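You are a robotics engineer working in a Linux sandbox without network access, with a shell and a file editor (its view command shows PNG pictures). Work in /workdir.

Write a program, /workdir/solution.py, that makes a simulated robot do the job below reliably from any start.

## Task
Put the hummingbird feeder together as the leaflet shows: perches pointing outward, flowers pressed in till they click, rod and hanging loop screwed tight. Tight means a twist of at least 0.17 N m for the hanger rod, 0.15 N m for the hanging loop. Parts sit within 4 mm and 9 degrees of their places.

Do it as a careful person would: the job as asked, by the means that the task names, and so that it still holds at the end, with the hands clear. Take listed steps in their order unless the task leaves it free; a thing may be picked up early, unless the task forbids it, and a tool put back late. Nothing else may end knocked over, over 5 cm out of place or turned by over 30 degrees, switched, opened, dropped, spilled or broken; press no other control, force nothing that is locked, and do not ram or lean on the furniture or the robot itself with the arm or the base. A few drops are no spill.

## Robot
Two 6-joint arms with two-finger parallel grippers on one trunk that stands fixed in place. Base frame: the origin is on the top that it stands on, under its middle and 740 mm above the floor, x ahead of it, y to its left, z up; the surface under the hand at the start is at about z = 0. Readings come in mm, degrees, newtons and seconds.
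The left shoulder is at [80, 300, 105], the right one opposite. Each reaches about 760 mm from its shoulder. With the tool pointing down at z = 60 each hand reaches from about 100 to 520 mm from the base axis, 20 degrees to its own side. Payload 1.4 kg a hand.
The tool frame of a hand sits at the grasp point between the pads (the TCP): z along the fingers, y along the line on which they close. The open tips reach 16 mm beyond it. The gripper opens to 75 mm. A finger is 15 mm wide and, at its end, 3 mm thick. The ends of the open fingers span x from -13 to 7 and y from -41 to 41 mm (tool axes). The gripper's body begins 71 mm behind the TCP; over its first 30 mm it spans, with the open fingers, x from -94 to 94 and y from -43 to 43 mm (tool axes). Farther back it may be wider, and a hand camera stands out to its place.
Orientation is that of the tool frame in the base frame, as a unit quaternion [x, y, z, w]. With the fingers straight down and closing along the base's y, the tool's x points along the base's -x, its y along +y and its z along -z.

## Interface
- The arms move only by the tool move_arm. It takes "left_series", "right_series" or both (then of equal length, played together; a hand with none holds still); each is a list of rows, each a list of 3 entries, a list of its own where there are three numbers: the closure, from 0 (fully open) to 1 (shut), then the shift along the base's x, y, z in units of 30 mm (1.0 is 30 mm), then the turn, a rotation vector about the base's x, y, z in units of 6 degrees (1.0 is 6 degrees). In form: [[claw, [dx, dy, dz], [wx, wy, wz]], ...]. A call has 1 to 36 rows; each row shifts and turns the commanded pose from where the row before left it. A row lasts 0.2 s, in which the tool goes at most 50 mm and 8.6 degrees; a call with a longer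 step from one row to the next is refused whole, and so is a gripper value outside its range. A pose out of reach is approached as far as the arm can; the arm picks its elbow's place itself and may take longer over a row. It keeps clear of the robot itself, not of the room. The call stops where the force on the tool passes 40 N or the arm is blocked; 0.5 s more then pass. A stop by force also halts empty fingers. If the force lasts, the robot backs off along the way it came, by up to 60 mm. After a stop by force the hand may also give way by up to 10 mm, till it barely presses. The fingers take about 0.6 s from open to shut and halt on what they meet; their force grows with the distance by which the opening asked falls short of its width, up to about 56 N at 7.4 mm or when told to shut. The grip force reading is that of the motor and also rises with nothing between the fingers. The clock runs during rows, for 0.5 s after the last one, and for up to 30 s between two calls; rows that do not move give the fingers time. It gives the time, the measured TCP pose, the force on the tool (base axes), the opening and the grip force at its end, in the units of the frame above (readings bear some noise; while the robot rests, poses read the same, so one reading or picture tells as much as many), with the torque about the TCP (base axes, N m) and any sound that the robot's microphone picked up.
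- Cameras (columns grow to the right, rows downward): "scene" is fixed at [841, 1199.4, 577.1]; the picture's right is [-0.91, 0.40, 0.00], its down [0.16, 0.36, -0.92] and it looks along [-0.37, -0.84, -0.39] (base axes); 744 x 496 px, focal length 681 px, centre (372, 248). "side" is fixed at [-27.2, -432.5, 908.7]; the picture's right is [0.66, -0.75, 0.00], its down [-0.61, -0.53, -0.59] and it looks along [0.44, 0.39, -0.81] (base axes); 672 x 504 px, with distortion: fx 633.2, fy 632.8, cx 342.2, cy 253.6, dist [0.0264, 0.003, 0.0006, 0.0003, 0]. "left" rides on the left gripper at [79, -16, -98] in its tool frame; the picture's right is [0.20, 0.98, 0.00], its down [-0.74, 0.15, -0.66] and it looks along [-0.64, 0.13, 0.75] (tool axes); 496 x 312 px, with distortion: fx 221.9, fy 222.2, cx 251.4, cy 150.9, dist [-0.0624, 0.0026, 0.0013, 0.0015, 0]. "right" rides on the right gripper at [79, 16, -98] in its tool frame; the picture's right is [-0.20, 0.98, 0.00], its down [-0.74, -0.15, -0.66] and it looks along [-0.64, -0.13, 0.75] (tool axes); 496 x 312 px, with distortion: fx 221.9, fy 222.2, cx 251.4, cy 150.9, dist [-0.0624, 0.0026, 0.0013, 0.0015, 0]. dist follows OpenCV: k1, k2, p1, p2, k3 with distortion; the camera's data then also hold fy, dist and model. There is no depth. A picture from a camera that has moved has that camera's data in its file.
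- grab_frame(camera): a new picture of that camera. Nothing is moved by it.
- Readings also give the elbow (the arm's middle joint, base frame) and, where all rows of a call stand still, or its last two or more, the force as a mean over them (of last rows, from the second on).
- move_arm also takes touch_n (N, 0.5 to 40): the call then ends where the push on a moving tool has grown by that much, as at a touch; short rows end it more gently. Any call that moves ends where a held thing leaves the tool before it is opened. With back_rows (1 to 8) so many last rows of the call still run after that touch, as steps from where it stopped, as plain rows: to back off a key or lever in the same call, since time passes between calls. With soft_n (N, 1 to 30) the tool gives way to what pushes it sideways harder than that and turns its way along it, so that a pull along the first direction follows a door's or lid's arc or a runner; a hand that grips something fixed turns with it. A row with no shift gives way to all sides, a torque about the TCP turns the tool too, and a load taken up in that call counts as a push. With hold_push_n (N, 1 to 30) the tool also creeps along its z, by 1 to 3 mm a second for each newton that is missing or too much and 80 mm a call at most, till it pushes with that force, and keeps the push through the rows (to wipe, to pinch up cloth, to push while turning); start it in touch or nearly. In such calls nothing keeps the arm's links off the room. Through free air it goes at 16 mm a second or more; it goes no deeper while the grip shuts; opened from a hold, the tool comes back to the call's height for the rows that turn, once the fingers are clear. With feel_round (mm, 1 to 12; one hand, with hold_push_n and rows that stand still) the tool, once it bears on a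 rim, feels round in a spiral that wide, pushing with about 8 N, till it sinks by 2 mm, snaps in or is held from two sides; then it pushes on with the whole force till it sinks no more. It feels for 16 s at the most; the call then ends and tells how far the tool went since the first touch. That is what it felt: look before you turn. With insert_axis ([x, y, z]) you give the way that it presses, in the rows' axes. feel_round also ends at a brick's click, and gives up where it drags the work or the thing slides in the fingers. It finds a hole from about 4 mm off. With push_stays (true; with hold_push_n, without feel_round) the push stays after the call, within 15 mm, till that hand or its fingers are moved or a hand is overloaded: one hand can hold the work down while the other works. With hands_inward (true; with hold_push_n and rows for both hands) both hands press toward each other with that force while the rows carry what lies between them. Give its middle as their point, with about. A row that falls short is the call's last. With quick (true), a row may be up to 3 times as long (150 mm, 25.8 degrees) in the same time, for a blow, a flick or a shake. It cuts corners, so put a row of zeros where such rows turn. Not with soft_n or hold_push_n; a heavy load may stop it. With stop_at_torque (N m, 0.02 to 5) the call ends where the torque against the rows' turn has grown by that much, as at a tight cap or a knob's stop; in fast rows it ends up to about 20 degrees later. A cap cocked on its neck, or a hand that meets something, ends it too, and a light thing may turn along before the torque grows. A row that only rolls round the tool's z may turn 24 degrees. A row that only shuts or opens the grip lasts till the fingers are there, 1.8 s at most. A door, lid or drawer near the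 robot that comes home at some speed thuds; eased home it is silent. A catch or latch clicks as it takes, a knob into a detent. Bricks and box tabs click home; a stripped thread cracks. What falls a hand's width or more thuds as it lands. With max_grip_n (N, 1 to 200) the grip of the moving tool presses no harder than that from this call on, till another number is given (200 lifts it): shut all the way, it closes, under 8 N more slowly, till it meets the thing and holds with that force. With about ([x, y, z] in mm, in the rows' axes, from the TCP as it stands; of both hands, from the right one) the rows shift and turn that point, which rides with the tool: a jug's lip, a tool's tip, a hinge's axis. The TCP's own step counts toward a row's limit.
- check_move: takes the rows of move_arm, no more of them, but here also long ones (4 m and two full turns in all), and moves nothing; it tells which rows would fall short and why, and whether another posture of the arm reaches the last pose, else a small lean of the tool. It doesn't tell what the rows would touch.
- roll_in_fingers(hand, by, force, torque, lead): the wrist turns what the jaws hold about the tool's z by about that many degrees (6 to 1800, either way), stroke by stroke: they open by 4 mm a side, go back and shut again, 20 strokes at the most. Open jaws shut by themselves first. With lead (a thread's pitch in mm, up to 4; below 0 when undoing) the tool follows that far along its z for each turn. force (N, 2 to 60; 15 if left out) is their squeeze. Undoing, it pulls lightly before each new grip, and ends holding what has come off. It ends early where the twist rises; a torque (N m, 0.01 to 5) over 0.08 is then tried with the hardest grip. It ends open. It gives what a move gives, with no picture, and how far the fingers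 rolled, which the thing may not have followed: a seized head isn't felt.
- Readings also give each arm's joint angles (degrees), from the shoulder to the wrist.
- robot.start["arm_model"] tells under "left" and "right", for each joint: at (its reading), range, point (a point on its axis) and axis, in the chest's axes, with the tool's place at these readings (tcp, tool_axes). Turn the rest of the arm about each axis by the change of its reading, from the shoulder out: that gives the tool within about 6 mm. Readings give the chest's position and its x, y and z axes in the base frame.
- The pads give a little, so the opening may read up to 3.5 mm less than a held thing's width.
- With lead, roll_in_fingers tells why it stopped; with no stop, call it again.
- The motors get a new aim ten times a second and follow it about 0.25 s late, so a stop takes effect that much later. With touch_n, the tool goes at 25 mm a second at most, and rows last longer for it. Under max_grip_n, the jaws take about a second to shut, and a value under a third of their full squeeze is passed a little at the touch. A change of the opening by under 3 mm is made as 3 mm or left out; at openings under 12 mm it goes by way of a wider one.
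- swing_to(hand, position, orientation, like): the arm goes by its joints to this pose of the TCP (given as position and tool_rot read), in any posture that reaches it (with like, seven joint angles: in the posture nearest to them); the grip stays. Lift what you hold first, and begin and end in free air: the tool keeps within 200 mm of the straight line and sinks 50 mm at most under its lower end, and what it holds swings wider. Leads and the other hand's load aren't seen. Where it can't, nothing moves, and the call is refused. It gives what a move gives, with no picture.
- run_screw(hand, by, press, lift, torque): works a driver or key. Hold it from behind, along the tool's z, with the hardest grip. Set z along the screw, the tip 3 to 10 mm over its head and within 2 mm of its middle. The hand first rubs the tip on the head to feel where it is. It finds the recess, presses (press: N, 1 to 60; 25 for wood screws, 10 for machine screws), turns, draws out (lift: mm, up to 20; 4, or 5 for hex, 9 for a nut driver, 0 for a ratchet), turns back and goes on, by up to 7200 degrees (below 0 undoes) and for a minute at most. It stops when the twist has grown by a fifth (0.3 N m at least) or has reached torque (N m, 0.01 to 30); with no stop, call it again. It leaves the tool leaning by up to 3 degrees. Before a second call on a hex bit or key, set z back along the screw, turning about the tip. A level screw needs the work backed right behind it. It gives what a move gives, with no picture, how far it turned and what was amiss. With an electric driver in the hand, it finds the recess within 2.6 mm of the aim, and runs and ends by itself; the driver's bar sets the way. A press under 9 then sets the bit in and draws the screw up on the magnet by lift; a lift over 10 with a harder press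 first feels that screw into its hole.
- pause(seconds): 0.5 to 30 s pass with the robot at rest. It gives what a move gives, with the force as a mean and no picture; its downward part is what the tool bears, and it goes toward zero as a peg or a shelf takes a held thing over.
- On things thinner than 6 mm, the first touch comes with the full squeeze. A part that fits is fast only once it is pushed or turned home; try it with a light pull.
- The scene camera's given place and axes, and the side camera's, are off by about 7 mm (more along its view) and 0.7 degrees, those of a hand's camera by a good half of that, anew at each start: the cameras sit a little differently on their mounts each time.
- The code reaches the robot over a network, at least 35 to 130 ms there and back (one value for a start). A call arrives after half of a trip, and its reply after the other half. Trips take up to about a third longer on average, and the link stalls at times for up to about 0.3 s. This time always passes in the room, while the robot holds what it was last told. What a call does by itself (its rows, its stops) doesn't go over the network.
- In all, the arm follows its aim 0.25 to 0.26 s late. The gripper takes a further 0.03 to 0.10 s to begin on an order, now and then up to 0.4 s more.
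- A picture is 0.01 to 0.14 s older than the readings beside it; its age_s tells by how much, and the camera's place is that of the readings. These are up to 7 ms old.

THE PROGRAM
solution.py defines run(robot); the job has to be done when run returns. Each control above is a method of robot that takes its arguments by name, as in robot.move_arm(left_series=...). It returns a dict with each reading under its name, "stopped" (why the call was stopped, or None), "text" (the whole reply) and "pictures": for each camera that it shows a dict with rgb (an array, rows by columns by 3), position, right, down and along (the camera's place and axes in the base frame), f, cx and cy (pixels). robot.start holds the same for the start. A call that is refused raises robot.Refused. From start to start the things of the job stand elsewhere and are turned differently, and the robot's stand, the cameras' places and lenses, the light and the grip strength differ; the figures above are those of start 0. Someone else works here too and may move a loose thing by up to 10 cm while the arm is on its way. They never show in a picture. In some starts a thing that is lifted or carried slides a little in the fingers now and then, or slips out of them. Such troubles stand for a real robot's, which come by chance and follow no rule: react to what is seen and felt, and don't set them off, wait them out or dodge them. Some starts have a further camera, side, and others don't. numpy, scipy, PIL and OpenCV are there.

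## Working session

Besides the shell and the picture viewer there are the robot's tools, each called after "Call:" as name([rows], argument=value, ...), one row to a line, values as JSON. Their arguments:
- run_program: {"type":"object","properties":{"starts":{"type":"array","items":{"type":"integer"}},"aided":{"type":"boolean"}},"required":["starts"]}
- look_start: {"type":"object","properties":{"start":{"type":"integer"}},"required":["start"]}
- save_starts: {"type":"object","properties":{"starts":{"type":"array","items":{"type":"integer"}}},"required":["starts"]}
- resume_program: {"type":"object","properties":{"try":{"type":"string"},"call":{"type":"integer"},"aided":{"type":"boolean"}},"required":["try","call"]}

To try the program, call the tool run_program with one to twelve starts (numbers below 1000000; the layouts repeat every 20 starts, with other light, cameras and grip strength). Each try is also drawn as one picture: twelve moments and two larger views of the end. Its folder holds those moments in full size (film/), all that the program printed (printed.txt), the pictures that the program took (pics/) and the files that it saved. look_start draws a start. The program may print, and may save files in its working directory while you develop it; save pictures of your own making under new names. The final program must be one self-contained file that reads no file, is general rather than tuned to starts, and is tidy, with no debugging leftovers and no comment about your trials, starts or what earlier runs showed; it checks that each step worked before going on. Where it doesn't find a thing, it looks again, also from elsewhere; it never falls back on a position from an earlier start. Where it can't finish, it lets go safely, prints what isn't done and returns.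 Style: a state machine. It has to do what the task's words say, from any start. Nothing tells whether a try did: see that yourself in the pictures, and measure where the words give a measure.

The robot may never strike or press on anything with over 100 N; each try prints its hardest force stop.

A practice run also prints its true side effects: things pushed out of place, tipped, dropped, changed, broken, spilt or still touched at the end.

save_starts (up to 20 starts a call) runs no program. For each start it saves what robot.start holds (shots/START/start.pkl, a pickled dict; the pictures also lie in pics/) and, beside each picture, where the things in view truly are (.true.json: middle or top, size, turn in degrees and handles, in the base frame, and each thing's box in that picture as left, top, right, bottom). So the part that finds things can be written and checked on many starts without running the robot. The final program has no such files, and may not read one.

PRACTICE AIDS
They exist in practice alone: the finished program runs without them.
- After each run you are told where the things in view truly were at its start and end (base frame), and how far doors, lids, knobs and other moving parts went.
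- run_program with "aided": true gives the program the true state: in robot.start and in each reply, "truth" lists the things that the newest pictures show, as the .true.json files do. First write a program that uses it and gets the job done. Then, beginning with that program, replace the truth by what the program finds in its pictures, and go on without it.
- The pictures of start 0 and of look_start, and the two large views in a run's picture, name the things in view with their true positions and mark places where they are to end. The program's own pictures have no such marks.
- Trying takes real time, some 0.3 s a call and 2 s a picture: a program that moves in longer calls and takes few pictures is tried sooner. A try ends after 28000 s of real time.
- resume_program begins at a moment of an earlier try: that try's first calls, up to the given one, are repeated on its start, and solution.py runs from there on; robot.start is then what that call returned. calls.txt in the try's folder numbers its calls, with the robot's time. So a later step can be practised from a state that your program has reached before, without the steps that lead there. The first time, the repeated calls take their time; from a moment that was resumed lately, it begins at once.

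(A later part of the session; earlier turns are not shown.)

```bash
cd /workdir && cat src/p90*
```

```text
# ---------------------------------------------------------------- the job
WANTED = [(COVER, 1), (FLOWER, 4), (MOAT, 1), (ROD, 1), (LOOP, 1), (PERCH, 4)]   # the plainest colours first
WHOLE_TABLE = on_table(10, TABLE[10::10, 10::10]).reshape(-1, 3)
PATIENCE, MOST_STATES = 12, 900   # setbacks in a row without a part gained; states in all
TIGHT, IDLE_TWIST = 0.22, 0.06    # N m that a thread has to bear; what the motors' friction adds to the reading


class Job:
    """The state machine: each state does one step, checks it and returns the next state."""

    def __init__(self, robot):
        self.robot = robot
        self.arms = [Arm(robot, name) for name in SIDES]
        self.world = World(self.arms)
        self.world.things = [Thing(kind, np.eye(4)) for kind in (UNSEEN_PARTS, UNSEEN_ROD, UNSEEN_LEAFLET)]
        self.feeder = self.move = self.seat = self.stroke = None
        self.views, self.leads = [], []   # views that still show how things lie; spots worth a closer look
        self.taps = []                    # by how much the part seemed too high whenever it met the rim of its socket
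        self.calibrated = self.sited = self.astray = self.watched = self.home = self.inspected = False
        self.rounds = self.searches = self.setbacks = self.tries = self.turned = 0

    def run(self):
        state = self.begin
        for _ in range(MOST_STATES):
            try:
                state = state()
            except (Trouble, self.robot.Refused) as trouble:
                print(f"{state.__name__}: {trouble}")
                self.setbacks += 1
                state = self.recover
            if state is None or self.setbacks > PATIENCE:
                break
        self.stand_down()

    @property
    def step(self):
        return self.feeder.steps_left()[0]

    def decide(self):
        if self.feeder is None:
            return self.find_basin
        if not self.calibrated:
            return self.calibrate_arms
        if self.astray:
            return self.find_feeder_again
        if any(arm.load for arm in self.arms):
            return self.line_up if self.move.mounts else self.lay_down
        if any(len(self.world.all(kind)) < count for kind, count in WANTED):
            return self.search
        if not self.sited:
            return self.choose_site
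        if not self.feeder.steps_left():
            return None if self.inspected else self.inspect
        if self.feeder.slack(self.step):
            return self.take_thread if self.step.thread else self.press_flower
        return self.choose_part

    # ------------------------------------------------------------ looking
    def look_from(self, arm, postures):
        self.world.park(self.world.other(arm))
        views = []
        for q in postures:
            self.world.go(arm, q)
            views.append(self.world.look(arm))
        return views

    def survey(self, spots, count):
        """Views down on some spots of the table, by each arm that is near enough."""
        self.rounds += 1
        views = []
        for arm in self.arms:
            near = spots[np.linalg.norm(spots[:, :2] - arm.foot, axis=1) < 660]
            if len(near):
                self.world.park(self.world.other(arm))
                views += self.look_from(arm, lookouts(self.world, arm, near, count, self.rounds))
        return views

    def close_looks(self, point, count, arm=None, near=190, far=270):
        """Views of a point from different sides."""
        self.rounds += 1
        arm = arm or min(self.arms, key=lambda arm: norm(point[:2] - arm.foot) + 1000 * bool(arm.load))
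        self.world.park(self.world.other(arm))
        Q = vantages(self.world, arm, point, near, far, seed=self.rounds)
        Q = Q if len(Q) > 10 else vantages(self.world, arm, point, near, far + 200, 3000, seed=self.rounds)
        return self.look_from(arm, handy(arm, Q, point, count) if len(Q) else [])

    def begin(self):
        for arm in self.arms:
            arm.resync()
            arm.grip(WIDEST)
        return self.decide

    def find_basin(self):
        self.views += self.survey(WHOLE_TABLE, 6)
        for arm in self.arms:
            own = [view for view in self.views if view.arm is arm]
            arm.white = np.median([view.own_white() for view in own], 0) if own else None
            for view in own:
                view.balance(arm.white)
        T = find_basin(self.views, BASIN.mesh)
        if T is None:
            raise Trouble("the basin is not in sight")
        self.feeder = Feeder(self.world, self.world.add(BASIN, T, []))
        return self.decide

    def calibrate_arms(self):
        """Looks at the basin from all round and learns from that where hands and cameras truly are."""
        basin = self.feeder.basin
        self.rounds += 1
        for arm in reversed(self.arms):
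            self.world.park(self.world.other(arm))
            Q = vantages(self.world, arm, basin.centre, 200, 340, 2000, 30, seed=self.rounds)
            self.views += self.look_from(arm, varied(Q, arm.q, 8) if len(Q) else [])
        fingers = {arm: fit_fingers(arm, self.views) for arm in self.arms}
        for _ in range(2):
            seen = [(view, sight_basin(view, BASIN.mesh, basin.T)) for view in self.views]
            sightings = [Sighting(view, basin, found) for view, found in seen if found.score > 0.55 and found.seen > 150]
            if min(sum(s.arm is arm for s in sightings) for arm in self.arms) < 5 or np.median(calibrate(self.arms, sightings, fingers)) > 4:
                self.world.drop(BASIN)
                self.feeder, self.views = None, []
                raise Trouble("the views of the basin do not agree")
            for view in self.views:
                self.world.frame(view)
        self.calibrated = True
        self.world.explain(self.views)
        return self.take_stock

    def take_stock(self):
        """Finds in the views what has not been found yet."""
        world, self.leads = self.world, []
        for kind, probes, turns in FURNISHINGS:
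            if not world.all(kind):
                score, T = find_furnishing(self.views, kind, probes, turns)
                if score > 0.2:
                    views = best_views(self.views, apply(T, kind.centre * (1, 1, 0.3)), 8)
                    world.add(kind, fit(views, kind.mesh, T, spread((6, 6, 0.01), (0.01, 0.01, 3))).T, self.views)
        for kind, count in WANTED:
            doubtful = find_parts(world, self.views, kind, count - len(world.all(kind)))
            self.leads += doubtful[:count - len(world.all(kind))]
        for unseen, found in ((UNSEEN_LEAFLET, world.all(LEAFLET)), (UNSEEN_ROD, world.all(ROD)), (UNSEEN_PARTS, self.decide() != self.search)):
            if found:
                world.drop(unseen)
        return self.decide

    def search(self):
        """Looks again for missing parts: closely where they may be, and now and then over the whole table."""
        self.searches += 1
        self.setbacks += self.searches > 3
        if self.leads and self.searches % 3:
            views = [view for spot in self.leads for view in self.close_looks(np.r_[spot[:2], 10], 3)]
        else:
            views = self.survey(WHOLE_TABLE, 6)
        self.world.explain(views, (BASIN, COVER) if self.sited else ())
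        self.views = (self.views + views)[-40:]
        return self.take_stock

    def lose(self, thing, spot):
        """Forgets a part that is not where it was taken to be, so that it is looked for round a spot."""
        self.views, self.leads, self.searches = [], [spot], 0
        if thing is self.feeder.basin:
            self.astray = True
        else:
            self.world.things.remove(thing)

    def find_feeder_again(self):
        feeder, middle = self.feeder, self.feeder.basin.centre
        self.searches += 1
        views = self.close_looks(middle, 3, None, 300, 380) if self.searches % 3 else self.survey(WHOLE_TABLE, 4)
        T = find_basin(views, feeder.mesh(), heading(feeder.T[:3, 0]))
        if T is None:
            raise Trouble("the feeder is not in sight")
        feeder.move_to(T)
        self.astray = not feeder.sight(best_views(views, feeder.basin.centre, 3))
        self.sited &= norm(feeder.basin.centre - middle) < 20 or len(feeder.parts(ROD)) > 0
        return self.decide

    # ------------------------------------------------------------ choosing
    def layouts(self, thing):
        """Ways to put a thing down, as poses and prices; the better sort first."""
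        if thing is self.feeder.basin:
            yield basin_sites(self.world, thing, self.feeder.parts())
            return
        if thing.kind is self.step.kind:
            yield or_dropped(*handy_layouts(self.world, thing, self.feeder.goals(self.step), self.step.rise))
        yield or_dropped(*turned_layouts(self.world, thing))

    def plan_laying(self, thing):
        moves = (plan_move(self.world, thing, *layouts, firm=False) for layouts in self.layouts(thing))
        return next((move for move in moves if move.cost < np.inf), Move())

    def choose_site(self):
        """The feeder is built where both hands reach all of it."""
        self.move = self.plan_laying(self.feeder.basin)
        self.sited = self.move.cost == np.inf or gap(self.move.goal, self.feeder.T)[0] < 1
        return self.decide if self.sited else self.approach

    def choose_part(self):
        """Takes the handiest part for the step; if none can go straight on, one is laid better, or what is in its way."""
        world, step = self.world, self.step
        loose = self.feeder.loose(step.kind)
        self.move = handiest(plan_move(world, thing, self.feeder.goals(step), rise=step.rise) for thing in loose)
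        self.move.mounts, self.watched, self.tries, self.taps = self.move.cost < np.inf, False, 0, []
        if not self.move.mounts:
            self.move = handiest(map(self.plan_laying, loose))
        if self.move.cost == np.inf:
            near = [thing for kind, _ in WANTED for thing in self.feeder.loose(kind)
                    if any(0 < norm(thing.centre - part.centre) < kind.size + 60 for part in loose)]
            self.move = handiest(map(self.plan_laying, near))
        if self.move.cost == np.inf:
            self.lose(loose[0], loose[0].centre)
            raise Trouble(f"there is no way to take the {step.kind.name}")
        return self.approach

    # ------------------------------------------------------------ taking
    def sight_part(self, thing, views):
        """Corrects the pose of a thing that lies on the table; gives it up for lost if it is not there."""
        if thing is self.feeder.basin:
            there = self.feeder.sight(views)
        else:
            found = refit(views, thing, self.world.meshes_near(thing.centre, thing.kind.size + 20, [thing]))
            there = found.score > 0.62
            thing.T = settled(thing.kind, found.T) if there else thing.T
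        if not there:
            self.lose(thing, thing.centre)
            raise Trouble(f"the {thing.kind.name} is not as it was seen")

    def approach(self):
        world, move = self.world, self.move
        arm, thing, before = move.arm, move.thing, move.thing.T
        Q = arm.reach(np.array([moved(thing.T @ move.tool, height * UP) for height in (65, 50, LIFT)]))
        q = Q[np.argmax(room_in_joints(Q) > 2)]
        wide = world.clearance(arm, q[None], hand_balls(arm.side, WIDEST), other=False)[0] > 10
        world.park(world.other(arm))
        arm.grip(WIDEST if wide else move.grip.width + SLACK)
        self.views = self.look_from(arm, [q])
        self.sight_part(thing, self.views)
        same = (np.array(gap(before @ move.tool, thing.T @ move.tool)) < (15, 25)).all()
        return self.grasp if same and taking_costs(world, arm, thing, move.grip, move.tool[None])[0] < np.inf else self.decide

    def grasp(self):
        world, move = self.world, self.move
        arm, thing, grip = move.arm, move.thing, move.grip
        arm.grip(grip.width + SLACK)
        arm.line(moved(thing.T @ move.tool, 20 * UP))
        self.sight_part(thing, [world.look(arm)] + self.views)
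        self.views, T = [], thing.T @ move.tool
        tip = apply(inv(move.tool), grip.spot)
        arm.line(T, 4)
        if apply(arm.pose, tip)[2] > apply(T, tip)[2] + 1.2:
            arm.nod(tip, apply(T, tip)[2])
        arm.grip(0, grip.squeeze)
        if not fits(arm.width, grip.width):
            raise Trouble(f"the fingers did not close on the {thing.kind.name} as they should")
        arm.load, arm.hold = thing, grip.squared(move.tool, inv(arm.pose) @ thing.T)
        arm.line(moved(T, LIFT * UP), 5, push=np.r_[0, 0, BASIN_WEIGHT * (thing.kind is BASIN), 0, 0, 0])
        self.sight_load(arm, world.look(arm))
        return self.decide

    def sight_load(self, arm, view):
        """Checks that a hand still holds its load, and measures how."""
        if not fits(arm.width, self.move.grip.width):
            raise Trouble(f"the {arm.load.kind.name} has slipped in the fingers")
        found = fit_held(view, self.move, self.world.meshes_near(arm.pose[:3, 3], 80, [arm.load]))
        if found.score > 0.5:
            hold = inv(arm.pose) @ found.T
            arm.hold = blend(arm.hold, hold, 0.55 if (np.array(gap(hold, arm.hold)) < (1.5, 3)).all() else 1)
        return found.score > 0.5

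    # ------------------------------------------------------------ putting down
    def let_go(self, arm, width, rise):
        """Opens the fingers as wide as there is room for, and takes them straight up."""
        thing, arm.load = arm.load, None
        if arm.push.any():
            arm.press(0)
        roomy = [w for w in (width + 24, width + 16) if self.world.clearance(arm, arm.q[None], hand_balls(arm.side, w), [thing], False)[0] > 1.5]
        arm.grip(min((roomy + [width + 8])[0], WIDEST))
        arm.line(moved(arm.pose, rise * UP), 5)

    def lay_down(self):
        world, move = self.world, self.move
        arm, thing = move.arm, move.thing
        for goals, prices in self.layouts(thing):
            k = cheapest_end(world, arm, thing, goals @ inv(arm.hold), prices, move.grip, LIFT)[1]
            if k is not None:
                break
        else:
            raise Trouble(f"there is no place for the {thing.kind.name}")
        self.sight_load(arm, self.look_from(arm, [moved(goals[k], LIFT * UP) @ inv(arm.hold)])[0])
        arm.line(goals[k] @ inv(arm.hold), 4, free=False)
        lowest = apply(arm.hold, thing.kind.mesh.V[apply(arm.pose @ arm.hold, thing.kind.mesh.V)[:, 2].argmin()])
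        arm.nod(lowest, apply(goals[k], thing.kind.mesh.V)[:, 2].min() - 1.5)
        thing.T = arm.pose @ arm.hold
        self.let_go(arm, move.grip.width, LIFT)
        if thing is self.feeder.basin:
            self.feeder.move_to(levelled(thing.T))
            self.sited, self.astray = True, not self.feeder.sight(self.close_looks(thing.centre, 2, arm))
        else:
            self.setbacks += 1
            self.lose(thing, thing.centre)
< truncated lines 300-312 >
...      view = self.world.look(arm)
        load = arm.load.kind.mesh.at(arm.pose @ arm.hold)
        if not self.feeder.sight([view], load, doubt):
            self.lose(self.feeder.basin, self.feeder.basin.centre)
            raise Trouble("the feeder is not where it was")
        if self.step.carrier is COVER:
            self.feeder.sight_cover([view], load)
        if not self.sight_load(arm, view):
            self.move.mounts = False
            raise Trouble(f"the {arm.load.kind.name} is not seen well in the fingers")
        if self.watched:
            self.cross_check(arm, view)

    def cross_check(self, arm, own):
        """The other hand's camera looks across the holding hand's line of sight, and corrects where the socket is."""
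        feeder, view = self.feeder, self.world.look(self.world.other(arm))
        T, mesh, gripper = arm.pose @ arm.hold, arm.load.kind.mesh, gripper_mesh(arm.width).at(arm.pose)
        whole = fit([view], feeder.mesh(), feeder.T, spread((5, 5, 3), (0.5, 0.5, 2)), mesh.at(T) + gripper, 16, levelled(feeder.T), most=400)
        others = feeder.mesh().at(whole.T) + gripper
        part = fit([view], mesh, best_shift(view, mesh, T, 8, others), spread(3, 3), others, 4, T, np.zeros(3))
        if min(whole.score, part.score) > 0.5:
            miss = (feeder.T @ inv(whole.T) @ part.T - T)[:3, 3]
            mine, theirs = vagueness(own, T[:3, 3]), vagueness(view, T[:3, 3]) + np.linalg.inv(part.info)[:3, :3]
            feeder.move_to(moved(feeder.T, -mine @ np.linalg.solve(mine + theirs, miss)))

    def post_watcher(self, arm):
        self.rounds += 1
        q = watching_posture(self.world, self.world.other(arm), self.rounds)
        if q is not None:
            self.world.go(self.world.other(arm), q)
            self.watched, self.taps = True, []

    def line_up(self):
        step, arm = self.step, self.move.arm
        tools = self.feeder.goals(step) @ inv(arm.hold)
        prices = np.array([gap(T, arm.pose)[1] / 200 for T in tools])
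        k = cheapest_end(self.world, arm, arm.load, shift(z=2) @ tools, prices, self.move.grip, step.rise)[1]
        self.tries += 1
        if k is None or self.tries > 5:
            self.move.mounts = False
            return self.lay_down
        self.seat = self.feeder.seats(step)[k]
        if not self.watched or gap(tools[k], arm.pose)[1] > 10:
            self.world.park(self.world.other(arm))
            self.watched = False
        self.world.go(arm, moved(tools[k], step.rise * UP))
        self.measure(arm, 4)
        if gap(tools[k], self.goal() @ inv(arm.hold))[1] > 6:
            return self.line_up
        if not self.watched and (self.taps or step.kind in (MOAT, LOOP)):
            self.post_watcher(arm)
            self.measure(arm, 2)
        return self.enter

    def aim_off(self, arm):
        """How far beside the socket to aim. A picture leaves distances in doubt, and the height of a tap on the rim tells them."""
        sight = unit(apply(arm.pose, arm.hold[:3, 3]) - apply(arm.pose, arm.mount[:3, 3]))
        error = np.clip(sum(self.taps) / (len(self.taps) + 0.2) / sight[2], -3, 3) * sight * (1, 1, 0) * (not self.watched)
        k = max(len(self.taps) - 1, 0)
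        return error + rz(heading(sight)) @ (0.8 * np.cos(2.4 * k), 0.4 * np.sin(2.4 * k), 0) * k ** 0.5

    def enter(self):
        """Sets the part's end into the mouth of its socket."""
        step, arm = self.step, self.move.arm
        off = self.aim_off(arm)
        for _ in range(3):
            arm.hover(moved(self.goal(step.touch), off) @ inv(arm.hold), arm.hold[:3, 3], step.lead + 4)
            self.measure(arm, 1.5)
            if norm(arm.miss(arm.hold[:3, 3], self.goal(step.touch)[:3, 3] + off)) < 0.9:
                break
        arm.heard = ""
        arm.nod(arm.hold[:3, 3], self.goal(step.touch - 7)[2, 3])
        if -3.5 < self.height(arm) - step.touch < -1.5:
            arm.stir(5, 6)
        if self.height(arm) - step.touch < -3.5:
            return self.push_home
        self.measure(arm, 1.5)
        self.taps.append(self.height(arm) - step.touch)
        arm.line(moved(arm.pose, (step.lead + 10) * UP), 4)
        return self.enter if len(self.taps) % (4 if self.watched else 2) else self.line_up

    def push_home(self):
        step, arm = self.step, self.move.arm
        arm.line(moved(arm.pose, -self.height(arm) * UP), 2.5, free=False)
        arm.press(3)
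        for force in (9, 16) if step.kind is FLOWER else ():
            if "snap" not in arm.heard:
                arm.press(force, 4)
        for radius in (4, 7):
            if self.height(arm) > 3 and "snap" not in arm.heard:
                arm.stir(radius, 8)
        if step.kind is LOOP:
            self.measure(arm, 1.5)
        aside = norm((arm.pose @ arm.hold - self.goal())[:2, 3])
        if "snap" not in arm.heard and not (-2.5 < self.height(arm) < 4.5 and aside < 4):
            raise Trouble(f"the {step.kind.name} did not go home")
        thing, carrier = arm.load, self.feeder.parts(step.carrier)[0]
        self.feeder.attach(thing, carrier.place @ self.seat)
        self.let_go(arm, self.move.grip.width, step.rise)
        thing.tight, self.tries = step.kind is FLOWER and "snap" in arm.heard, 0
        return self.check_part

    def press_flower(self):
        """Presses a flower that has not clicked yet with the tips of the shut fingers."""
        arm, flower = self.move.arm, self.feeder.slack(self.step)[0]
        tool = flower.T @ inv(arm.hold)
        self.world.go(arm, moved(tool, 25 * UP))
        self.feeder.sight([self.world.look(arm)], doubt=2)
        arm.grip(0, 10)
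        top = apply(flower.T, (0, 0, 22))
        arm.hover(moved(tool, top - apply(tool, FINGERTIP)), FINGERTIP, 5, 0.8)
        arm.nod(FINGERTIP, top[2] - 3)
        self.tries += 1
        for force in (10, 16, 22, 28, 33):
            if "snap" not in arm.heard:
                arm.press(force, 4)
        arm.press(0)
        arm.line(moved(arm.pose, 30 * UP), 5)
        arm.grip(self.move.grip.width + SLACK)
        if "snap" not in arm.heard:
            print("a flower does not click, however hard it is pressed")
        flower.tight = "snap" in arm.heard or self.tries > 2
        return self.decide

    def misplaced(self, thing, views):
        """Whether some views show that a mounted part does not sit in its place."""
        found = fit(views, thing.kind.mesh, thing.T, spread(2, 5), self.feeder.mesh([thing]).at(self.feeder.T))
        tilt = gap(found.T, thing.T)[1] if thing.kind is PERCH else angle_between(found.T[:3, 2], UP) / DEG
        return found.score < 0.55 or norm(apply(found.T, thing.kind.centre) - thing.centre) > 3.5 or tilt > 8

    def confirm(self, thing, arm=None):
        """Looks closely at a mounted part that seemed amiss; if it is, it counts as loose again."""
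        views = self.close_looks(thing.centre, 3, arm)
        if not self.feeder.sight(views) or self.misplaced(thing, views):
            self.lose(thing, thing.centre)
            raise Trouble(f"the {thing.kind.name} does not sit in its place")

    def check_part(self):
        arm, thing = self.move.arm, self.move.thing
        views = [self.world.look(arm)]
        if not self.feeder.sight(views) or self.misplaced(thing, views):
            self.confirm(thing, arm)
        print(f"{thing.kind.name} {len(self.feeder.parts(thing.kind))} is on")
        self.setbacks = self.turned = 0
        return self.decide

    # ------------------------------------------------------------ screwing
    def hub(self):
        return apply(self.feeder.T, (0, 0, self.step.thread.height))

    def facing(self):
        """The heading of the part that is being screwed on, if it is a flat one."""
        return heading(self.feeder.parts(LOOP)[0].T[:3, 0]) if self.step.kind is LOOP else None

    def take_thread(self):
        """Brings an open hand round the part, where it has a long stroke before it."""
        world, thread, facing = self.world, self.step.thread, self.facing()
        strokes = plan_strokes(world, self.hub(), thread.depth, thread.opening)
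        if not strokes:
            raise Trouble(f"no hand can turn the {self.step.kind.name}")
        self.stroke = max(strokes, key=lambda stroke: min(stroke.room(facing if self.home else None), 170 * DEG)
                          + stroke.tool[2, 2] * -0.8 + 0.2 * (stroke.arm is self.move.arm))
        arm, start = self.stroke.arm, self.stroke.start(facing)
        world.park(world.other(arm))
        arm.grip(thread.opening)
        if not self.feeder.sight(self.look_from(arm, [self.stroke.at(self.hub(), start)[0] @ shift(z=-35)])):
            self.lose(self.feeder.basin, self.feeder.basin.centre)
            raise Trouble("the feeder is not where it was")
        arm.line(self.stroke.at(self.hub(), start)[0], 5)
        return self.tighten if self.home else self.screw

    def swing(self, to, down=0.0, step=7.5, **how):
        """Leads the hand round the feeder's axis to a heading."""
        stroke = self.stroke
        headings = np.linspace(stroke.now(), to, int(abs(to - stroke.now()) / (step * DEG)) + 2)[1:]
        stroke.arm.follow(stroke.arm.reach(stroke.at(self.hub() - down * UP, headings)), **how)

    def twist(self, to, limit, **how):
        """Turns the part in the fingers; tells whether its torque reached a limit."""
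        try:
            self.swing(to, free=False, stop_at_torque=limit, **how)
        except Trouble as trouble:
            if "torque" not in str(trouble):
                raise
            return True
        return False

    def grip_thread(self, squeeze):
        self.stroke.arm.grip(0, squeeze)
        if self.stroke.arm.width < self.step.thread.width - 3.5:
            raise Trouble(f"the fingers missed the {self.step.kind.name}")

    def note_turn(self, facing):
        """Books where the part that is being screwed on has got to."""
        step = self.step
        sunk = step.thread.travel if self.home else min(self.turned, step.thread.travel)
        self.feeder.attach(self.feeder.parts(step.kind)[0], pose(rz(facing - heading(self.feeder.T[:3, 0])), step.seats[0][:3, 3] - sunk * UP))

    def screw(self):
        """One stroke; it ends early where the thread comes home."""
        kind, thread, stroke, arm = self.step.kind, self.step.thread, self.stroke, self.stroke.arm
        self.grip_thread(thread.squeeze)
        start = stroke.now()
        self.home = arm.width > thread.width + 4 or self.twist(stroke.last, 0.12, down=0.4)
        self.turned += (start - stroke.now()) / (2 * np.pi)
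        self.note_turn(stroke.now())
        if self.turned > 2 * thread.travel + 4:
            raise Trouble(f"the {kind.name} does not come home")
        arm.grip(thread.opening)
        if not self.home:
            self.swing(stroke.start(self.facing()))
        view = self.world.look(arm)
        self.feeder.sight([view], doubt=1.5)
        if self.home and kind is LOOP:
            loop = self.feeder.parts(LOOP)[0]
            fits = [fit([view], LOOP.mesh, loop.T @ pose(rz(turn * DEG)), spread(1, (1, 1, 15)), reach=4) for turn in (0, 20, 40)]
            self.note_turn(heading(max(fits, key=lambda found: found.score).T[:3, 0]))
        if self.home and stroke.room(self.facing()) < 45 * DEG:
            self.back_off(arm)
            return self.take_thread
        return self.tighten if self.home else self.screw

    def tighten(self):
        """Presses the feeder down so that it stays, and draws the thread up till the twist stops the hand or the pads slip."""
        thread, stroke, arm = self.step.thread, self.stroke, self.stroke.arm
        thing, start = self.feeder.parts(self.step.kind)[0], min(stroke.start(self.facing()), stroke.first - 6 * DEG)
        self.swing(start + 6 * DEG, still=0)
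        self.swing(start)
        self.grip_thread(200)
        arm.press(thread.press)
        stopped = self.twist(max(start - thread.draw * DEG, stroke.last), thread.twist, step=2, still=0)
        twist = thread.twist if stopped else arm.felt[5] - IDLE_TWIST
        arm.press(0)
        self.home = twist > 0.1
        self.note_turn(stroke.now())
        arm.grip(thread.opening)
        self.back_off(arm)
        if twist < TIGHT:
            raise Trouble(f"the {thing.kind.name} is not tight yet")
        print(f"{thing.kind.name} is tight, at about {twist:.2f} N m")
        thing.tight, self.home, self.setbacks = True, False, 0
        return self.decide

    def inspect(self):
        """A last look at the small parts, which a hand might have brushed out of their places."""
        views = self.close_looks(apply(self.feeder.T, (0, 0, 50)), 3, None, 280, 360)
        self.feeder.sight(views)
        for thing in self.feeder.parts(PERCH) + self.feeder.parts(FLOWER):
            if self.misplaced(thing, views):
                self.confirm(thing)
        self.inspected = True
        return self.decide

    # ------------------------------------------------------------ when something has gone wrong
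    def back_off(self, arm):
        """Takes a hand away from whatever it is close to."""
        T, balls = arm.pose, arm.balls()
        if self.world.clearance(arm, arm.q[None], balls, other=False)[0] < 12:
            directions = [UP] if arm.load else [UP, -T[:3, 2]]
            paths = [arm.reach(np.array([moved(T, far * way) for far in range(5, 51, 5)])) for way in directions]
            paths = [path[np.minimum.accumulate(room_in_joints(path)) > -2] for path in paths]
            paths = [path for path in paths if len(path)]
            if paths:
                arm.follow(max(paths, key=lambda path: self.world.clearance(arm, path, balls, other=False).sum()))

    def recover(self):
        self.watched = False
        for arm in self.arms:
            arm.press(-arm.push[2] if arm.load is not None and arm.load.kind is BASIN else 0)
            if arm.load and arm.width < self.move.grip.width / 2:
                thing, arm.load = arm.load, None
                self.lose(thing, arm.pose[:3, 3])
                arm.press(0)
            if not arm.load and arm.closure == 1:
                arm.grip(min(arm.width + SLACK, WIDEST))
            self.back_off(arm)
            arm.resync()
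        return self.decide

    def stand_down(self):
        """Lets go safely, takes the hands clear and tells what is not done."""
        for action in [self.lay_down] * any(arm.load for arm in self.arms) + [self.recover] * bool(self.setbacks) + [
                lambda arm=arm: self.world.park(arm) for arm in self.arms]:
            try:
                action()
            except (Trouble, self.robot.Refused) as trouble:
                print(f"standing down: {trouble}")
        left = self.feeder.steps_left() if self.feeder else STEPS
        print("not done: " + ", ".join(step.kind.name for step in left) if left else "the feeder is together")


def run(robot):
    Job(robot).run()
```

```bash
cd /workdir && sed -n 296,316p src/p90*; cat src/p00* src/p15*
```

```text
            self.sited, self.astray = True, not self.feeder.sight(self.close_looks(thing.centre, 2, arm))
        else:
            self.setbacks += 1
            self.lose(thing, thing.centre)
        return self.decide

    # ------------------------------------------------------------ putting together
    def goal(self, above=0.0):
        return moved(self.feeder.parts(self.step.carrier)[0].T @ self.seat, above * UP)

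    def height(self, arm):
        """How far the part in a hand is above its seat."""
        return (arm.pose @ arm.hold - self.goal())[2, 3]

    def measure(self, arm, doubt):
        """One picture tells both how the part is held and where its socket is, so the arm's own errors drop out."""
        view = self.world.look(arm)
        load = arm.load.kind.mesh.at(arm.pose @ arm.hold)
        if not self.feeder.sight([view], load, doubt):
            self.lose(self.feeder.basin, self.feeder.basin.centre)
            raise Trouble("the feeder is not where it was")
"""Assembles the hummingbird feeder with two soft arms and their hand cameras."""
import copy
import itertools

import cv2
import numpy as np
from scipy.optimize import least_squares
from scipy.spatial.transform import Rotation

cv2.setNumThreads(1)

# ---------------------------------------------------------------- rigid motions
DEG = np.pi / 180
X_AXIS, Y_AXIS, UP = np.eye(3)
DOWNWARD = np.diag([-1.0, 1.0, -1.0])


def rx(a):
    c, s = np.cos(a), np.sin(a)
    return np.array([[1, 0, 0], [0, c, -s], [0, s, c]])


def ry(a):
    c, s = np.cos(a), np.sin(a)
    return np.array([[c, 0, s], [0, 1, 0], [-s, 0, c]])


def rz(a):
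    c, s = np.cos(a), np.sin(a)
    return np.array([[c, -s, 0], [s, c, 0], [0, 0, 1]])


def rotation(vector):
    return cv2.Rodrigues(np.asarray(vector, float))[0]


def rotvec(R):
    return Rotation.from_matrix(R).as_rotvec()


def pose(R=None, p=(0, 0, 0)):
    T = np.eye(4)
    if R is not None:
        T[:3, :3] = R
    T[:3, 3] = p
    return T


def shift(x=0.0, y=0.0, z=0.0):
    return pose(None, (x, y, z))


def inv(T):
    return pose(T[:3, :3].T, -T[:3, :3].T @ T[:3, 3])


def apply(T, points):
    return np.asarray(points, float) @ T[:3, :3].T + T[:3, 3]


def moved(T, by):
    return pose(T[:3, :3], T[:3, 3] + by)


def turned(T, R, about):
    return pose(R @ T[:3, :3], about + R @ (T[:3, 3] - about))


def norm(v):
    return float(np.linalg.norm(v))


def unit(v):
    v = np.asarray(v, float)
    return v / (np.linalg.norm(v, axis=-1, keepdims=True) + 1e-12)


def angle_between(a, b):
    return float(np.arccos(np.clip(unit(a) @ unit(b), -1, 1)))


def align(a, b):
    """The least rotation that takes direction a to direction b."""
    axis = np.cross(a, b)
    if norm(axis) < 1e-9:
        axis = np.cross(a, (0.3, 0.5, 0.8))
    return rotation(unit(axis) * angle_between(a, b))


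def gap(A, B):
    """Distance (mm) and angle (degrees) between two poses."""
    cosine = (np.trace(A[:3, :3].T @ B[:3, :3]) - 1) / 2
    return norm(A[:3, 3] - B[:3, 3]), float(np.arccos(np.clip(cosine, -1, 1)) / DEG)


def blend(A, B, t):
    R = rotation(t * rotvec(B[:3, :3] @ A[:3, :3].T)) @ A[:3, :3]
    return pose(R, A[:3, 3] + t * (B[:3, 3] - A[:3, 3]))


def wrap(a, period=2 * np.pi):
    return (a + period / 2) % period - period / 2


def heading(v):
    return float(np.arctan2(v[1], v[0]))


def sigmoid(x):
    return 1 / (1 + np.exp(-np.clip(x, -30, 30)))


# ---------------------------------------------------------------- the parts (mm, each standing on z = 0)
SOCKET_R, SOCKET_Z, PORT_R, RIM_Z = 86.1, 25.9, 50.1, 34.1


def make_basin():
    bowl = lathe([(56, 0), (64, 7.4), (71.1, 29), (71.1, RIM_Z), (63.3, RIM_Z), (63.5, 7.8)], GREEN, 40)
    socket = [rect(SOCKET_R - 4.3, SOCKET_R + 4.3, -4.3, 4.3, z) for z in (SOCKET_Z, 10)]
    lug = loft([rect(64, 94.7, -8.85, 8.85, z) for z in (8, SOCKET_Z)] + socket, GREEN)
    return bowl + fourfold(lug) + box(-7, 7, -7, 7, 2, 51.6, GREEN) + lathe([(2.85, 50), (2.85, 66.5), (2, 67.3)], BRASS, 12)


def make_cover():
    rings = [circle(74.5, 0, 40), circle(74.5, 5.7, 40), circle(16.8, 5.7, 40), circle(16.8, 19.4, 40), square(14.7, 19.4, 40), square(14.7, 0, 40)]
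    return loft(rings, RED, True) + fourfold(lathe([(4.8, 5.2), (4.8, 5.73)], HOLE, 12).at(shift(PORT_R)))


def make_flower():
    a = np.arange(40) * 9 * DEG
    off = wrap(a, 72 * DEG)
    r = 8.26 * np.cos(off) + np.sqrt(8.0 ** 2 - (8.26 * np.sin(off)) ** 2)
    petals = loft([np.c_[r * np.cos(a), r * np.sin(a), 0 * a + z] for z in (11.9, 20.3)], YELLOW)
    return petals + lathe([(2.8, 0), (4, 3.5), (4, 13)], YELLOW, 12) + lathe([(5.7, 19), (5.7, 20.7)], ORANGE, 12)


def make_perch():
    peg = loft([rect(-s, s, -s, s, z) for s, z in ((2.7, 0), (4.0, 3.2), (4.0, 18))], BLACK)
    arm = lathe([(2.85, 0), (2.85, 32)], BLACK, 10).at(pose(ry(np.pi / 2), (0, 0, 25.9)))
    bar = lathe([(2.85, -21), (2.85, 21)], BLACK, 10).at(pose(rx(np.pi / 2), (32, 0, 25.9)))
    return peg + box(-6.55, 6.55, -6.65, 6.65, 17.3, 30.5, BLACK) + arm + bar


def make_moat():
    return lathe([(22.7, 0), (24.7, 1.8), (24.7, 19.6), (21.7, 19.6), (21.9, 3.5), (7.1, 3.5), (7.1, 19.5), (3.1, 19.5), (3.1, 0)], COPPER, 28, True)


def make_rod():
    return lathe([(12.1, 0), (12.1, 14.4), (3.75, 20.8), (3.75, 71.6), (8.85, 71.6), (8.85, 74.7), (2.75, 74.7), (2.75, 106.2)], BRASS, 16)


def make_loop():
    a = np.arange(8) * np.pi / 4
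    ring = lathe(list(zip(13.65 + 2.55 * np.cos(a), 2.55 * np.sin(a))), BRASS, 16, True).at(pose(rx(np.pi / 2), (0, 0, 32.4)))
    return lathe([(3.1, 10), (3.1, 0), (9.85, 0), (9.85, 13.6), (3.4, 19.8)], BRASS, 16) + ring
```

```bash
cd /workdir && cat src/p75* src/p80*
```

```text
# ---------------------------------------------------------------- the feeder as the leaflet shows it
class Thread:
    """How a screwed part is turned: how high and deep the pads hold it, how wide it is there, and how far it goes down.

    Once home it is drawn up by draw degrees or to a twist (N m), while the hand presses the feeder down (N)."""

    def __init__(self, height, depth, width, opening, squeeze, travel, draw, twist, press):
        self.height, self.depth, self.width, self.opening = height, depth, width, opening
        self.squeeze, self.travel, self.draw, self.twist, self.press = squeeze, travel, draw, twist, press


class Step:
    """A kind of part, its seats on what carries it, and the turn (degrees) after which it fits there again.

    It meets its socket touch mm above the seat, and could bump into something for lead mm above that."""

    def __init__(self, kind, carrier, seats, turn, touch, lead=0.0, thread=None):
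        self.kind, self.carrier, self.seats, self.touch, self.lead, self.thread = kind, carrier, seats, touch, lead, thread
        self.turns = spins(2, np.arange(0, 360, turn) * DEG)
        self.rise = touch + lead + 18


STEPS = [Step(PERCH, BASIN, [T @ shift(SOCKET_R, 0, 9) for T in QUARTERS], 360, 16.9),
         Step(COVER, BASIN, [shift(z=RIM_Z)], 90, 17.5, 15.7),
         Step(FLOWER, COVER, [T @ shift(PORT_R, 0, -4.7) for T in QUARTERS], 15, 10.6),
         Step(ROD, BASIN, [shift(z=59.7)], 15, 8.3, thread=Thread(63.5, 9, 24.2, 40, 40, 6.0, 30, 0.5, 10)),
         Step(MOAT, BASIN, [shift(z=128.8)], 15, 32.0),
         Step(LOOP, BASIN, [shift(z=152.6)], 15, 8.2, thread=Thread(196, 3, 5.1, 46, 10, 3.2, 65, 0.36, 14))]


class Feeder:
    """The basin and the parts that are on it so far."""

    def __init__(self, world, basin):
        self.world, self.basin = world, basin
        basin.place = np.eye(4)

    @property
    def T(self):
        return self.basin.T

    def parts(self, kind=None):
        return [thing for thing in self.world.things if thing.place is not None and kind in (None, thing.kind)]

    def loose(self, kind):
        return [thing for thing in self.world.all(kind) if thing.place is None]

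    def mesh(self, but=()):
        return union([thing.kind.mesh.at(thing.place) for thing in self.parts() if thing not in but])

    def move_to(self, T):
        for thing in self.parts():
            thing.T = T @ thing.place

    def attach(self, thing, place):
        thing.place, thing.T = place, self.T @ place

    def free_seats(self, step):
        """The seats of a step that are still empty, in the frame of what carries them."""
        carrier = self.parts(step.carrier)[0]
        return [seat for seat in step.seats if all(gap(carrier.place @ seat, thing.place)[0] > 20 for thing in self.parts(step.kind))]

    def seats(self, step):
        """All poses in which a part may go on in a step, in the frame of what carries it."""
        return np.vstack([seat @ step.turns for seat in self.free_seats(step)])

    def goals(self, step):
        return self.parts(step.carrier)[0].T @ self.seats(step)

    def slack(self, step):
        """The parts of a step that are on, but have yet to be clicked in or screwed tight."""
        return [thing for thing in self.parts(step.kind) if (step.thread or step.kind is FLOWER) and not thing.tight]

    def steps_left(self):
        return [step for step in STEPS if len(self.parts(step.kind)) < len(step.seats) or self.slack(step)]

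    def sight(self, views, others=None, doubt=4.0):
        """Corrects the feeder's pose by some views; tells whether they bear it out."""
        mesh, prior = self.mesh(), levelled(self.T)
        info = spread((doubt, doubt, 1), (0.5, 0.5, doubt / 2))
        found = fit(views, mesh, self.T, info, others, prior=prior, centre=BASIN.centre, most=400)
        if found.score < 0.6 and found.seen > 60:
            again = fit(views, mesh, best_shift(views[0], mesh, self.T, 24, others), info / 9, others, 16, prior, BASIN.centre, 400)
            found = again if again.score > found.score + 0.1 else found
        if found.score > 0.45:
            self.move_to(found.T)
        return found.score > 0.45 or found.seen < 60

    def sight_cover(self, views, others):
        """The cover has a little play on its post, which shifts the flowers' holes."""
        cover = self.parts(COVER)[0]
        riders = [cover] + self.parts(FLOWER)
        mesh = union([thing.kind.mesh.at(inv(cover.T) @ thing.T) for thing in riders])
        found = fit(views, mesh, cover.T, spread((0.5, 0.5, 0.1), (0.05, 0.05, 2)), self.mesh(riders).at(self.T) + others, 4, most=500)
        turn = pose(rz(heading((inv(cover.T) @ found.T)[:3, 0])))
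        for thing in riders:
            self.attach(thing, turn @ thing.place)


# ---------------------------------------------------------------- choosing how to hold and where to put
def jaws_at(depth):
    """The tool's pose in the frame of the spot that its pads hold, so deep beyond the TCP."""
    return shift(1 + 0.4 * (9 - depth), 0, -depth)


class Grip:
    """All ways to hold a part at one spot across some directions about an axis, as tool poses in the part's frame."""

    def __init__(self, kind, spot, across, width, depth=9.0, squeeze=25, lean=180, price=0.0, axis=UP):
        self.spot, self.width, self.squeeze, self.price = spot, width, squeeze, price
        self.axis, self.flat = axis, len(across) <= 4
        pitches = spins(1, np.arange(-lean, lean + 0.1, 7.5) * DEG)
        tools = np.vstack([pose(align(UP, axis) @ rz(a * DEG) @ DOWNWARD, spot) @ pitches @ jaws_at(depth) for a in across])
        balls = carry(tools, hand_balls(0, width + 5))
        self.tools = tools[(distance_to(kind.solids, balls[..., :3].reshape(-1, 3)).reshape(len(tools), -1) - balls[..., 3]).min(1) > 0.5]

    def squared(self, tool, hold):
        """A hold as the pads enforce it: the part is square to them and midway between them."""
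        across = tool[:3, 1] if self.flat else np.cross(np.cross(self.axis, hold[1, :3]), self.axis)
        spot = apply(hold, self.spot)
        return shift(y=-spot[1]) @ turned(hold, align(hold[:3, :3] @ across, Y_AXIS), spot)

    def play(self, T, closing):
        """How far a held part at pose T may be off: it can slide along the pads and swing round the line on which they close."""
        axis = T[:3, :3] @ self.axis
        return spread((2.5, 0.6, 2.5), (0.7, 8, 0.7) if self.flat else (3, 8, 1.5), np.c_[axis, closing, np.cross(axis, closing)])


ALL_ROUND = range(0, 360, 15)
FIRM_GRIPS = {BASIN: [Grip(BASIN, (0, 0, 42), (0, 90, 180, 270), 14, squeeze=45, lean=30)],
              PERCH: [Grip(PERCH, (0, 0, 24), (0, 180), 13.3, squeeze=30), Grip(PERCH, (14.2, 0, 25.9), (90, 270), 41.4, 7, price=2)],
              COVER: [Grip(COVER, (0, 0, 14), ALL_ROUND, 33.5, squeeze=45, lean=45)],
              FLOWER: [Grip(FLOWER, (0, 0, 16.6), ALL_ROUND, 30, 11.5, 50)],
              ROD: [Grip(ROD, (0, 0, 85), ALL_ROUND, 5.5, 7, 40, lean=37.5), Grip(ROD, (0, 0, 8), ALL_ROUND, 24.2, squeeze=50, price=2)],
              MOAT: [Grip(MOAT, (0, 0, 11), ALL_ROUND, 49.4, squeeze=45)],
              LOOP: [Grip(LOOP, (0, 0, 7), ALL_ROUND, 19.7, squeeze=40)]}
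# Grips that do for laying a part down elsewhere, but not for putting it in.
LOOSE_GRIPS = {PERCH: [Grip(PERCH, (32, y, 25.9), range(0, 360, 30), 5.7, price=4, axis=Y_AXIS * np.sign(y)) for y in (-14, 14)],
               FLOWER: [Grip(FLOWER, (0, 0, 6), ALL_ROUND, 8, 11, price=1)],
               MOAT: [Grip(MOAT, (0, 23.2, 13), (0, 180), 3, lean=30, price=6)],
               LOOP: [Grip(LOOP, (0, 0, 32.4), ALL_ROUND, 32.4, 11, 40, price=4, axis=Y_AXIS)]
               + [Grip(LOOP, (0, 0, 32.4) + ry(a * DEG) @ (0, 0, 13.65), (a, a + 180), 5.1, 11, 40, price=5, axis=Y_AXIS) for a in (-90, -45, 45, 90)]}
LIFT, SLACK = 35.0, 12.0   # how high a thing is lifted straight up; how much wider than it the jaws open
BASIN_WEIGHT = 11.0


def reach_cost(arm, tools, width, rise):
    """How awkward it is for an arm to come straight down to each of some tool poses; infinite where it can't."""
    cost, balls = np.full(tools.shape[:-2], np.inf), hand_balls(arm.side, width)
    fair = tools[..., 2, 2] < -0.15
    fair[fair] = np.concatenate([(some[:, :3] @ balls[:, :3].T - balls[:, 3]).min(1) + some[:, 3] > 0.3
                                 for some in np.array_split(tools[..., 2, :][fair], fair.sum() // 2000 + 1)])
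    tools = tools[fair]
    room = np.minimum(room_in_joints(arm.reach(tools)), room_in_joints(arm.reach(shift(z=rise) @ tools)))
    cost[fair] = np.where(room > 3, 4 * np.exp(-np.maximum(room, 0) / 8) + (np.arccos(-tools[:, 2, 2].clip(-1, 1)) / (40 * DEG)) ** 2, np.inf)
    return cost


def crowding(world, arm, tools, width, rise, skip=()):
    """How near an arm comes to things on the way down to each of some tool poses, as a cost."""
    if not len(tools):
        return np.zeros(0)
    room = [world.clearance(arm, arm.reach(shift(z=z) @ tools), hand_balls(arm.side, width), skip, False, 12) for z in (0, 4, 12, 22, rise)]
    return np.where(np.min(room, 0) > 0.3, 5 * np.exp(-np.maximum(np.min(room[1:], 0), 0) / 2.5), np.inf)


def fits(opening, width):
    """Whether the opening of shut fingers suits a width; the pads give a little."""
    return max(width - 5, width / 2) < opening < width + 3.5


def taking_costs(world, arm, thing, grip, tools, below=np.inf):
    """The cost of taking a thing with each of some tool poses in its frame; those above a limit are left infinite."""
    costs = reach_cost(arm, thing.T @ tools, grip.width + SLACK, LIFT) + grip.price
    costs[costs >= below] = np.inf
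    costs[costs < below] += crowding(world, arm, thing.T @ tools[costs < below], grip.width + SLACK, LIFT)
    return costs


def cheapest_end(world, arm, thing, tools, prices, grip, rise):
    """The least cost of setting a thing down with the tool at one of some poses, each with its price, and that pose's index."""
    cost = reach_cost(arm, tools, grip.width + 8, rise) + prices
    order, best = np.argsort(cost)[:min(900, int(np.isfinite(cost).sum()))], (np.inf, None)
    for first in range(0, len(order), 100):
        batch = order[first:first + 100]
        if cost[batch[0]] > best[0] - 0.5:
            break
        total = cost[batch] + crowding(world, arm, tools[batch], grip.width + 8, rise, [thing])
        best = min(best, (total.min(), batch[total.argmin()]), key=lambda pair: pair[0])
    return best


class Move:
    """An arm takes a thing with its tool at a pose in the thing's frame, and brings it to a goal."""

    def __init__(self, cost=np.inf, arm=None, thing=None, grip=None, tool=None, goal=None):
        self.cost, self.arm, self.thing, self.grip, self.tool, self.goal = cost, arm, thing, grip, tool, goal
        self.mounts = False   # whether the goal is the part's seat


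def handiest(moves):
    return min(moves, key=lambda move: move.cost, default=Move())


def plan_move(world, thing, goals, prices=None, rise=LIFT, firm=True):
    """The handiest move of a thing to one of some goals, each with its price."""
    best, prices = Move(), np.zeros(len(goals)) if prices is None else prices
    order = np.argsort(prices)
    for arm, grip in itertools.product(world.arms, FIRM_GRIPS[thing.kind] + ([] if firm else LOOSE_GRIPS.get(thing.kind, []))):
        taking = taking_costs(world, arm, thing, grip, grip.tools, best.cost)
        tools, taking = grip.tools[taking < best.cost], taking[taking < best.cost]
        for some in np.array_split(order, len(goals) * len(tools) // 60000 + 1):
            if len(tools) and len(some) and prices[some[0]] + taking.min() < best.cost - 0.5:
                cost, k = cheapest_end(world, arm, thing, (goals[some, None] @ tools).reshape(-1, 4, 4), (prices[some, None] + taking).ravel(), grip, rise)
                if cost < best.cost:
                    best = Move(cost, arm, thing, grip, tools[k % len(tools)], goals[some[k // len(tools)]])
    return best


def basin_sites(world, basin, own):
    """Poses for the basin that both arms reach well and that leave room all round, with their prices."""
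    grid = np.array(list(itertools.product(np.arange(190, 440, 10), np.arange(-150, 151, 10))), float)
    sites = np.vstack([basin.T[None]] + [[pose(rz(heading(basin.T[:3, 0]) + turn * DEG), (x, y, 0)) for x, y in grid] for turn in range(-45, 45, 15)])
    perch = [(x, y, 0) for x, y in ((82, 10), (82, -10), (98, 18), (98, -18), (120, 0), (120, 22), (120, -22))]
    points = np.vstack([circle(r, 0, r // 3) for r in (12, 32, 52, 72)] + [apply(T, perch) for T in QUARTERS])
    points = points @ sites[:, :3, :3].transpose(0, 2, 1) + sites[:, None, :3, 3]
    room = sample(world.room(on_table(10), own).astype(np.float32), ((points[..., :2] - TABLE[0, 0]) / SPACING)[..., ::-1]).min(1)
    prices = np.where(room > 6, 8 * np.exp(-np.maximum(room, 0) / 12), np.inf) + np.linalg.norm(sites[:, :2, 3] - basin.T[:2, 3], axis=1) / 400
    prices += (np.maximum(260 - sites[:, 0, 3], 0) / 40) ** 2
    for arm in world.arms:
        prices += (np.maximum(np.linalg.norm(sites[:, :2, 3] - arm.foot, axis=1) - 370, 0) / 35) ** 2
    prices[1:] += 1.5
    best = np.argsort(prices)[:30]
    return sites[best], prices[best]


def free_spots(world, thing):
    """Clear places on the table, not far from a thing: some that are handy for either arm, and one for both."""
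    room = world.room(on_table(8), [thing]) - thing.kind.size
    clear = (room > 8) * (np.abs(TABLE[..., 1]) < 380) * (TABLE[..., 0] > 140) * (TABLE[..., 0] < 540)
    price = 6 * np.exp(-np.maximum(room, 0) / 25) + np.linalg.norm(TABLE - thing.centre[:2], axis=-1) / 250
    left, right = (((np.linalg.norm(TABLE - arm.foot, axis=-1) - 300) / 110) ** 2 for arm in world.arms)
    cells = [cell for far, count in ((left, 2), (right, 2), (2 * np.maximum(left, right), 1))
             for cell in peaks(clear / (1 + price + far), 90, 0, count)]
    return np.array([TABLE[cell] for cell in cells]).reshape(-1, 2)


def laid(kind, turns, spots, height):
    """Poses of a part that is turned in some ways, with its lowest point at a height over some spots."""
    poses = turns.copy()
    poses[..., :2, 3] = -(poses[..., :2, :3] @ kind.centre)
    poses[..., 2, 3] = height - (poses[..., 2, :3] @ kind.mesh.V.T).min(-1)
    return np.array([shift(*spot) @ poses for spot in spots])


def lying(ups):
    """Turns about the vertical of a part that has each of some of its directions pointing up."""
    return (spins(2, np.arange(0, 360, 30) * DEG) @ np.array([pose(align(up, UP)) for up in ups])[:, None]).reshape(-1, 4, 4)


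def onward_costs(world, thing, poses, goals, rise):
    """For poses in which a part might lie, the cost of the handiest move from there to a goal."""
    shape, poses = poses.shape[:-2], poses.reshape(-1, 4, 4)
    best = np.full(len(poses), np.inf)
    for arm, grip in itertools.product(world.arms, FIRM_GRIPS[thing.kind]):
        ends = goals[:, None] @ grip.tools
        cost = reach_cost(arm, ends, grip.width + 8, rise)
        ends, cost = ends[cost.argmin(0), np.arange(len(grip.tools))], cost.min(0) + grip.price
        cost[cost < np.inf] += crowding(world, arm, ends[cost < np.inf], grip.width + 8, rise, [thing])
        cost = cost + reach_cost(arm, poses[:, None] @ grip.tools, grip.width + SLACK, LIFT)
        takes, cost = poses @ grip.tools[cost.argmin(1)], cost.min(1)
        cost[cost < np.inf] += crowding(world, arm, takes[cost < np.inf], grip.width + SLACK, LIFT, [thing])
        best = np.minimum(best, cost)
    return best.reshape(shape)


def handy_layouts(world, thing, goals, rise):
    """Ways to lay a part down so that it settles where one move takes it to a goal, with their prices."""
    kind, spots = thing.kind, free_spots(world, thing)
    rests = lying(kind.ups(kind.rests[:kind.handy]))
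    tips = np.array([(0, 0, 0)] + [tip for angle in (10, 20) for tip in circle(angle * DEG, 0, 6)])
    poses = laid(kind, np.array([pose(rotation(tip)) @ rests for tip in tips]), spots, 1.5)
    settled = laid(kind, spins(2, np.array([-10, 10]) * DEG)[:, None] @ rests, spots, 0)
    prices = onward_costs(world, thing, settled, goals, rise).sum(1, keepdims=True) + np.linalg.norm(tips, axis=1)[:, None] / (8 * DEG)
    return poses[prices < np.inf], prices[prices < np.inf]


def turned_layouts(world, thing):
    """Ways to lay a part down that are priced by how far they leave it from its handiest rest."""
    kind, now = thing.kind, thing.T[2, :3]
    best = max(kind.ups(kind.rests[:1]), key=lambda up: up @ now)
    ups = np.vstack([now, best, spread_directions(300)])
    poses = laid(kind, lying(ups[(ups @ best >= now @ best - 1e-6) & (ups @ now > -0.35)]), free_spots(world, thing), 1.5).reshape(-1, 4, 4)
    return poses, 20 + np.arccos(np.clip(poses[:, 2, :3] @ best, -1, 1)) / (6 * DEG)


def or_dropped(poses, prices):
    """Adds the same poses a little higher up, for when the fingers reach below the part."""
    return np.vstack([poses, shift(z=7) @ poses]), np.r_[prices, prices + 1.5]


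class Stroke:
    """Tool poses, 5 degrees apart and clockwise, through which an arm can turn a thing that stands on the feeder's axis."""

    def __init__(self, arm, headings, tool):
        self.arm, self.first, self.last, self.tool = arm, headings[0], headings[0] - 5 * DEG * (len(headings) - 1), tool

    def at(self, spot, headings):
        return shift(*spot) @ spins(2, np.atleast_1d(headings)) @ self.tool

    def start(self, facing):
        """Where to take hold of a flat thing that has this heading: in line with it, or as near as may be."""
        return self.first if facing is None else min(self.last + (facing - self.last - 0.3) % np.pi + 0.3, self.first)

    def now(self):
        """The heading at which the hand stands."""
        middle = (self.first + self.last) / 2
        return middle + wrap(heading((self.arm.pose @ inv(self.tool))[:3, 0]) - middle)

    def room(self, facing):
        """How far the hand can turn a thing that it takes in line."""
        room = self.first - self.last if facing is None else (facing - self.last) % np.pi
        return room if room <= self.first - self.last else 0.0


def plan_strokes(world, spot, depth, width):
    strokes, headings = [], np.arange(180, -180, -5) * DEG
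    for arm, lean in itertools.product(world.arms, (17, 22, 30, 40, 50, -20, -30, -40, -50)):
        tool = pose(ry(lean * DEG) @ DOWNWARD) @ jaws_at(depth)
        tools = shift(*spot) @ spins(2, headings) @ tool
        fair = np.min([room_in_joints(arm.reach(shift(z=z) @ tools)) for z in (4, -7)], 0) > 4
        if fair.any():
            fair[fair] = world.clearance(arm, arm.reach(tools[fair]), hand_balls(arm.side, width), other=False, far=12) > 1
            for first in np.flatnonzero(fair & ~np.roll(fair, 1)):
                strokes.append(Stroke(arm, np.roll(headings, -first)[:np.roll(fair, -first).argmin()], tool))
    return strokes
```

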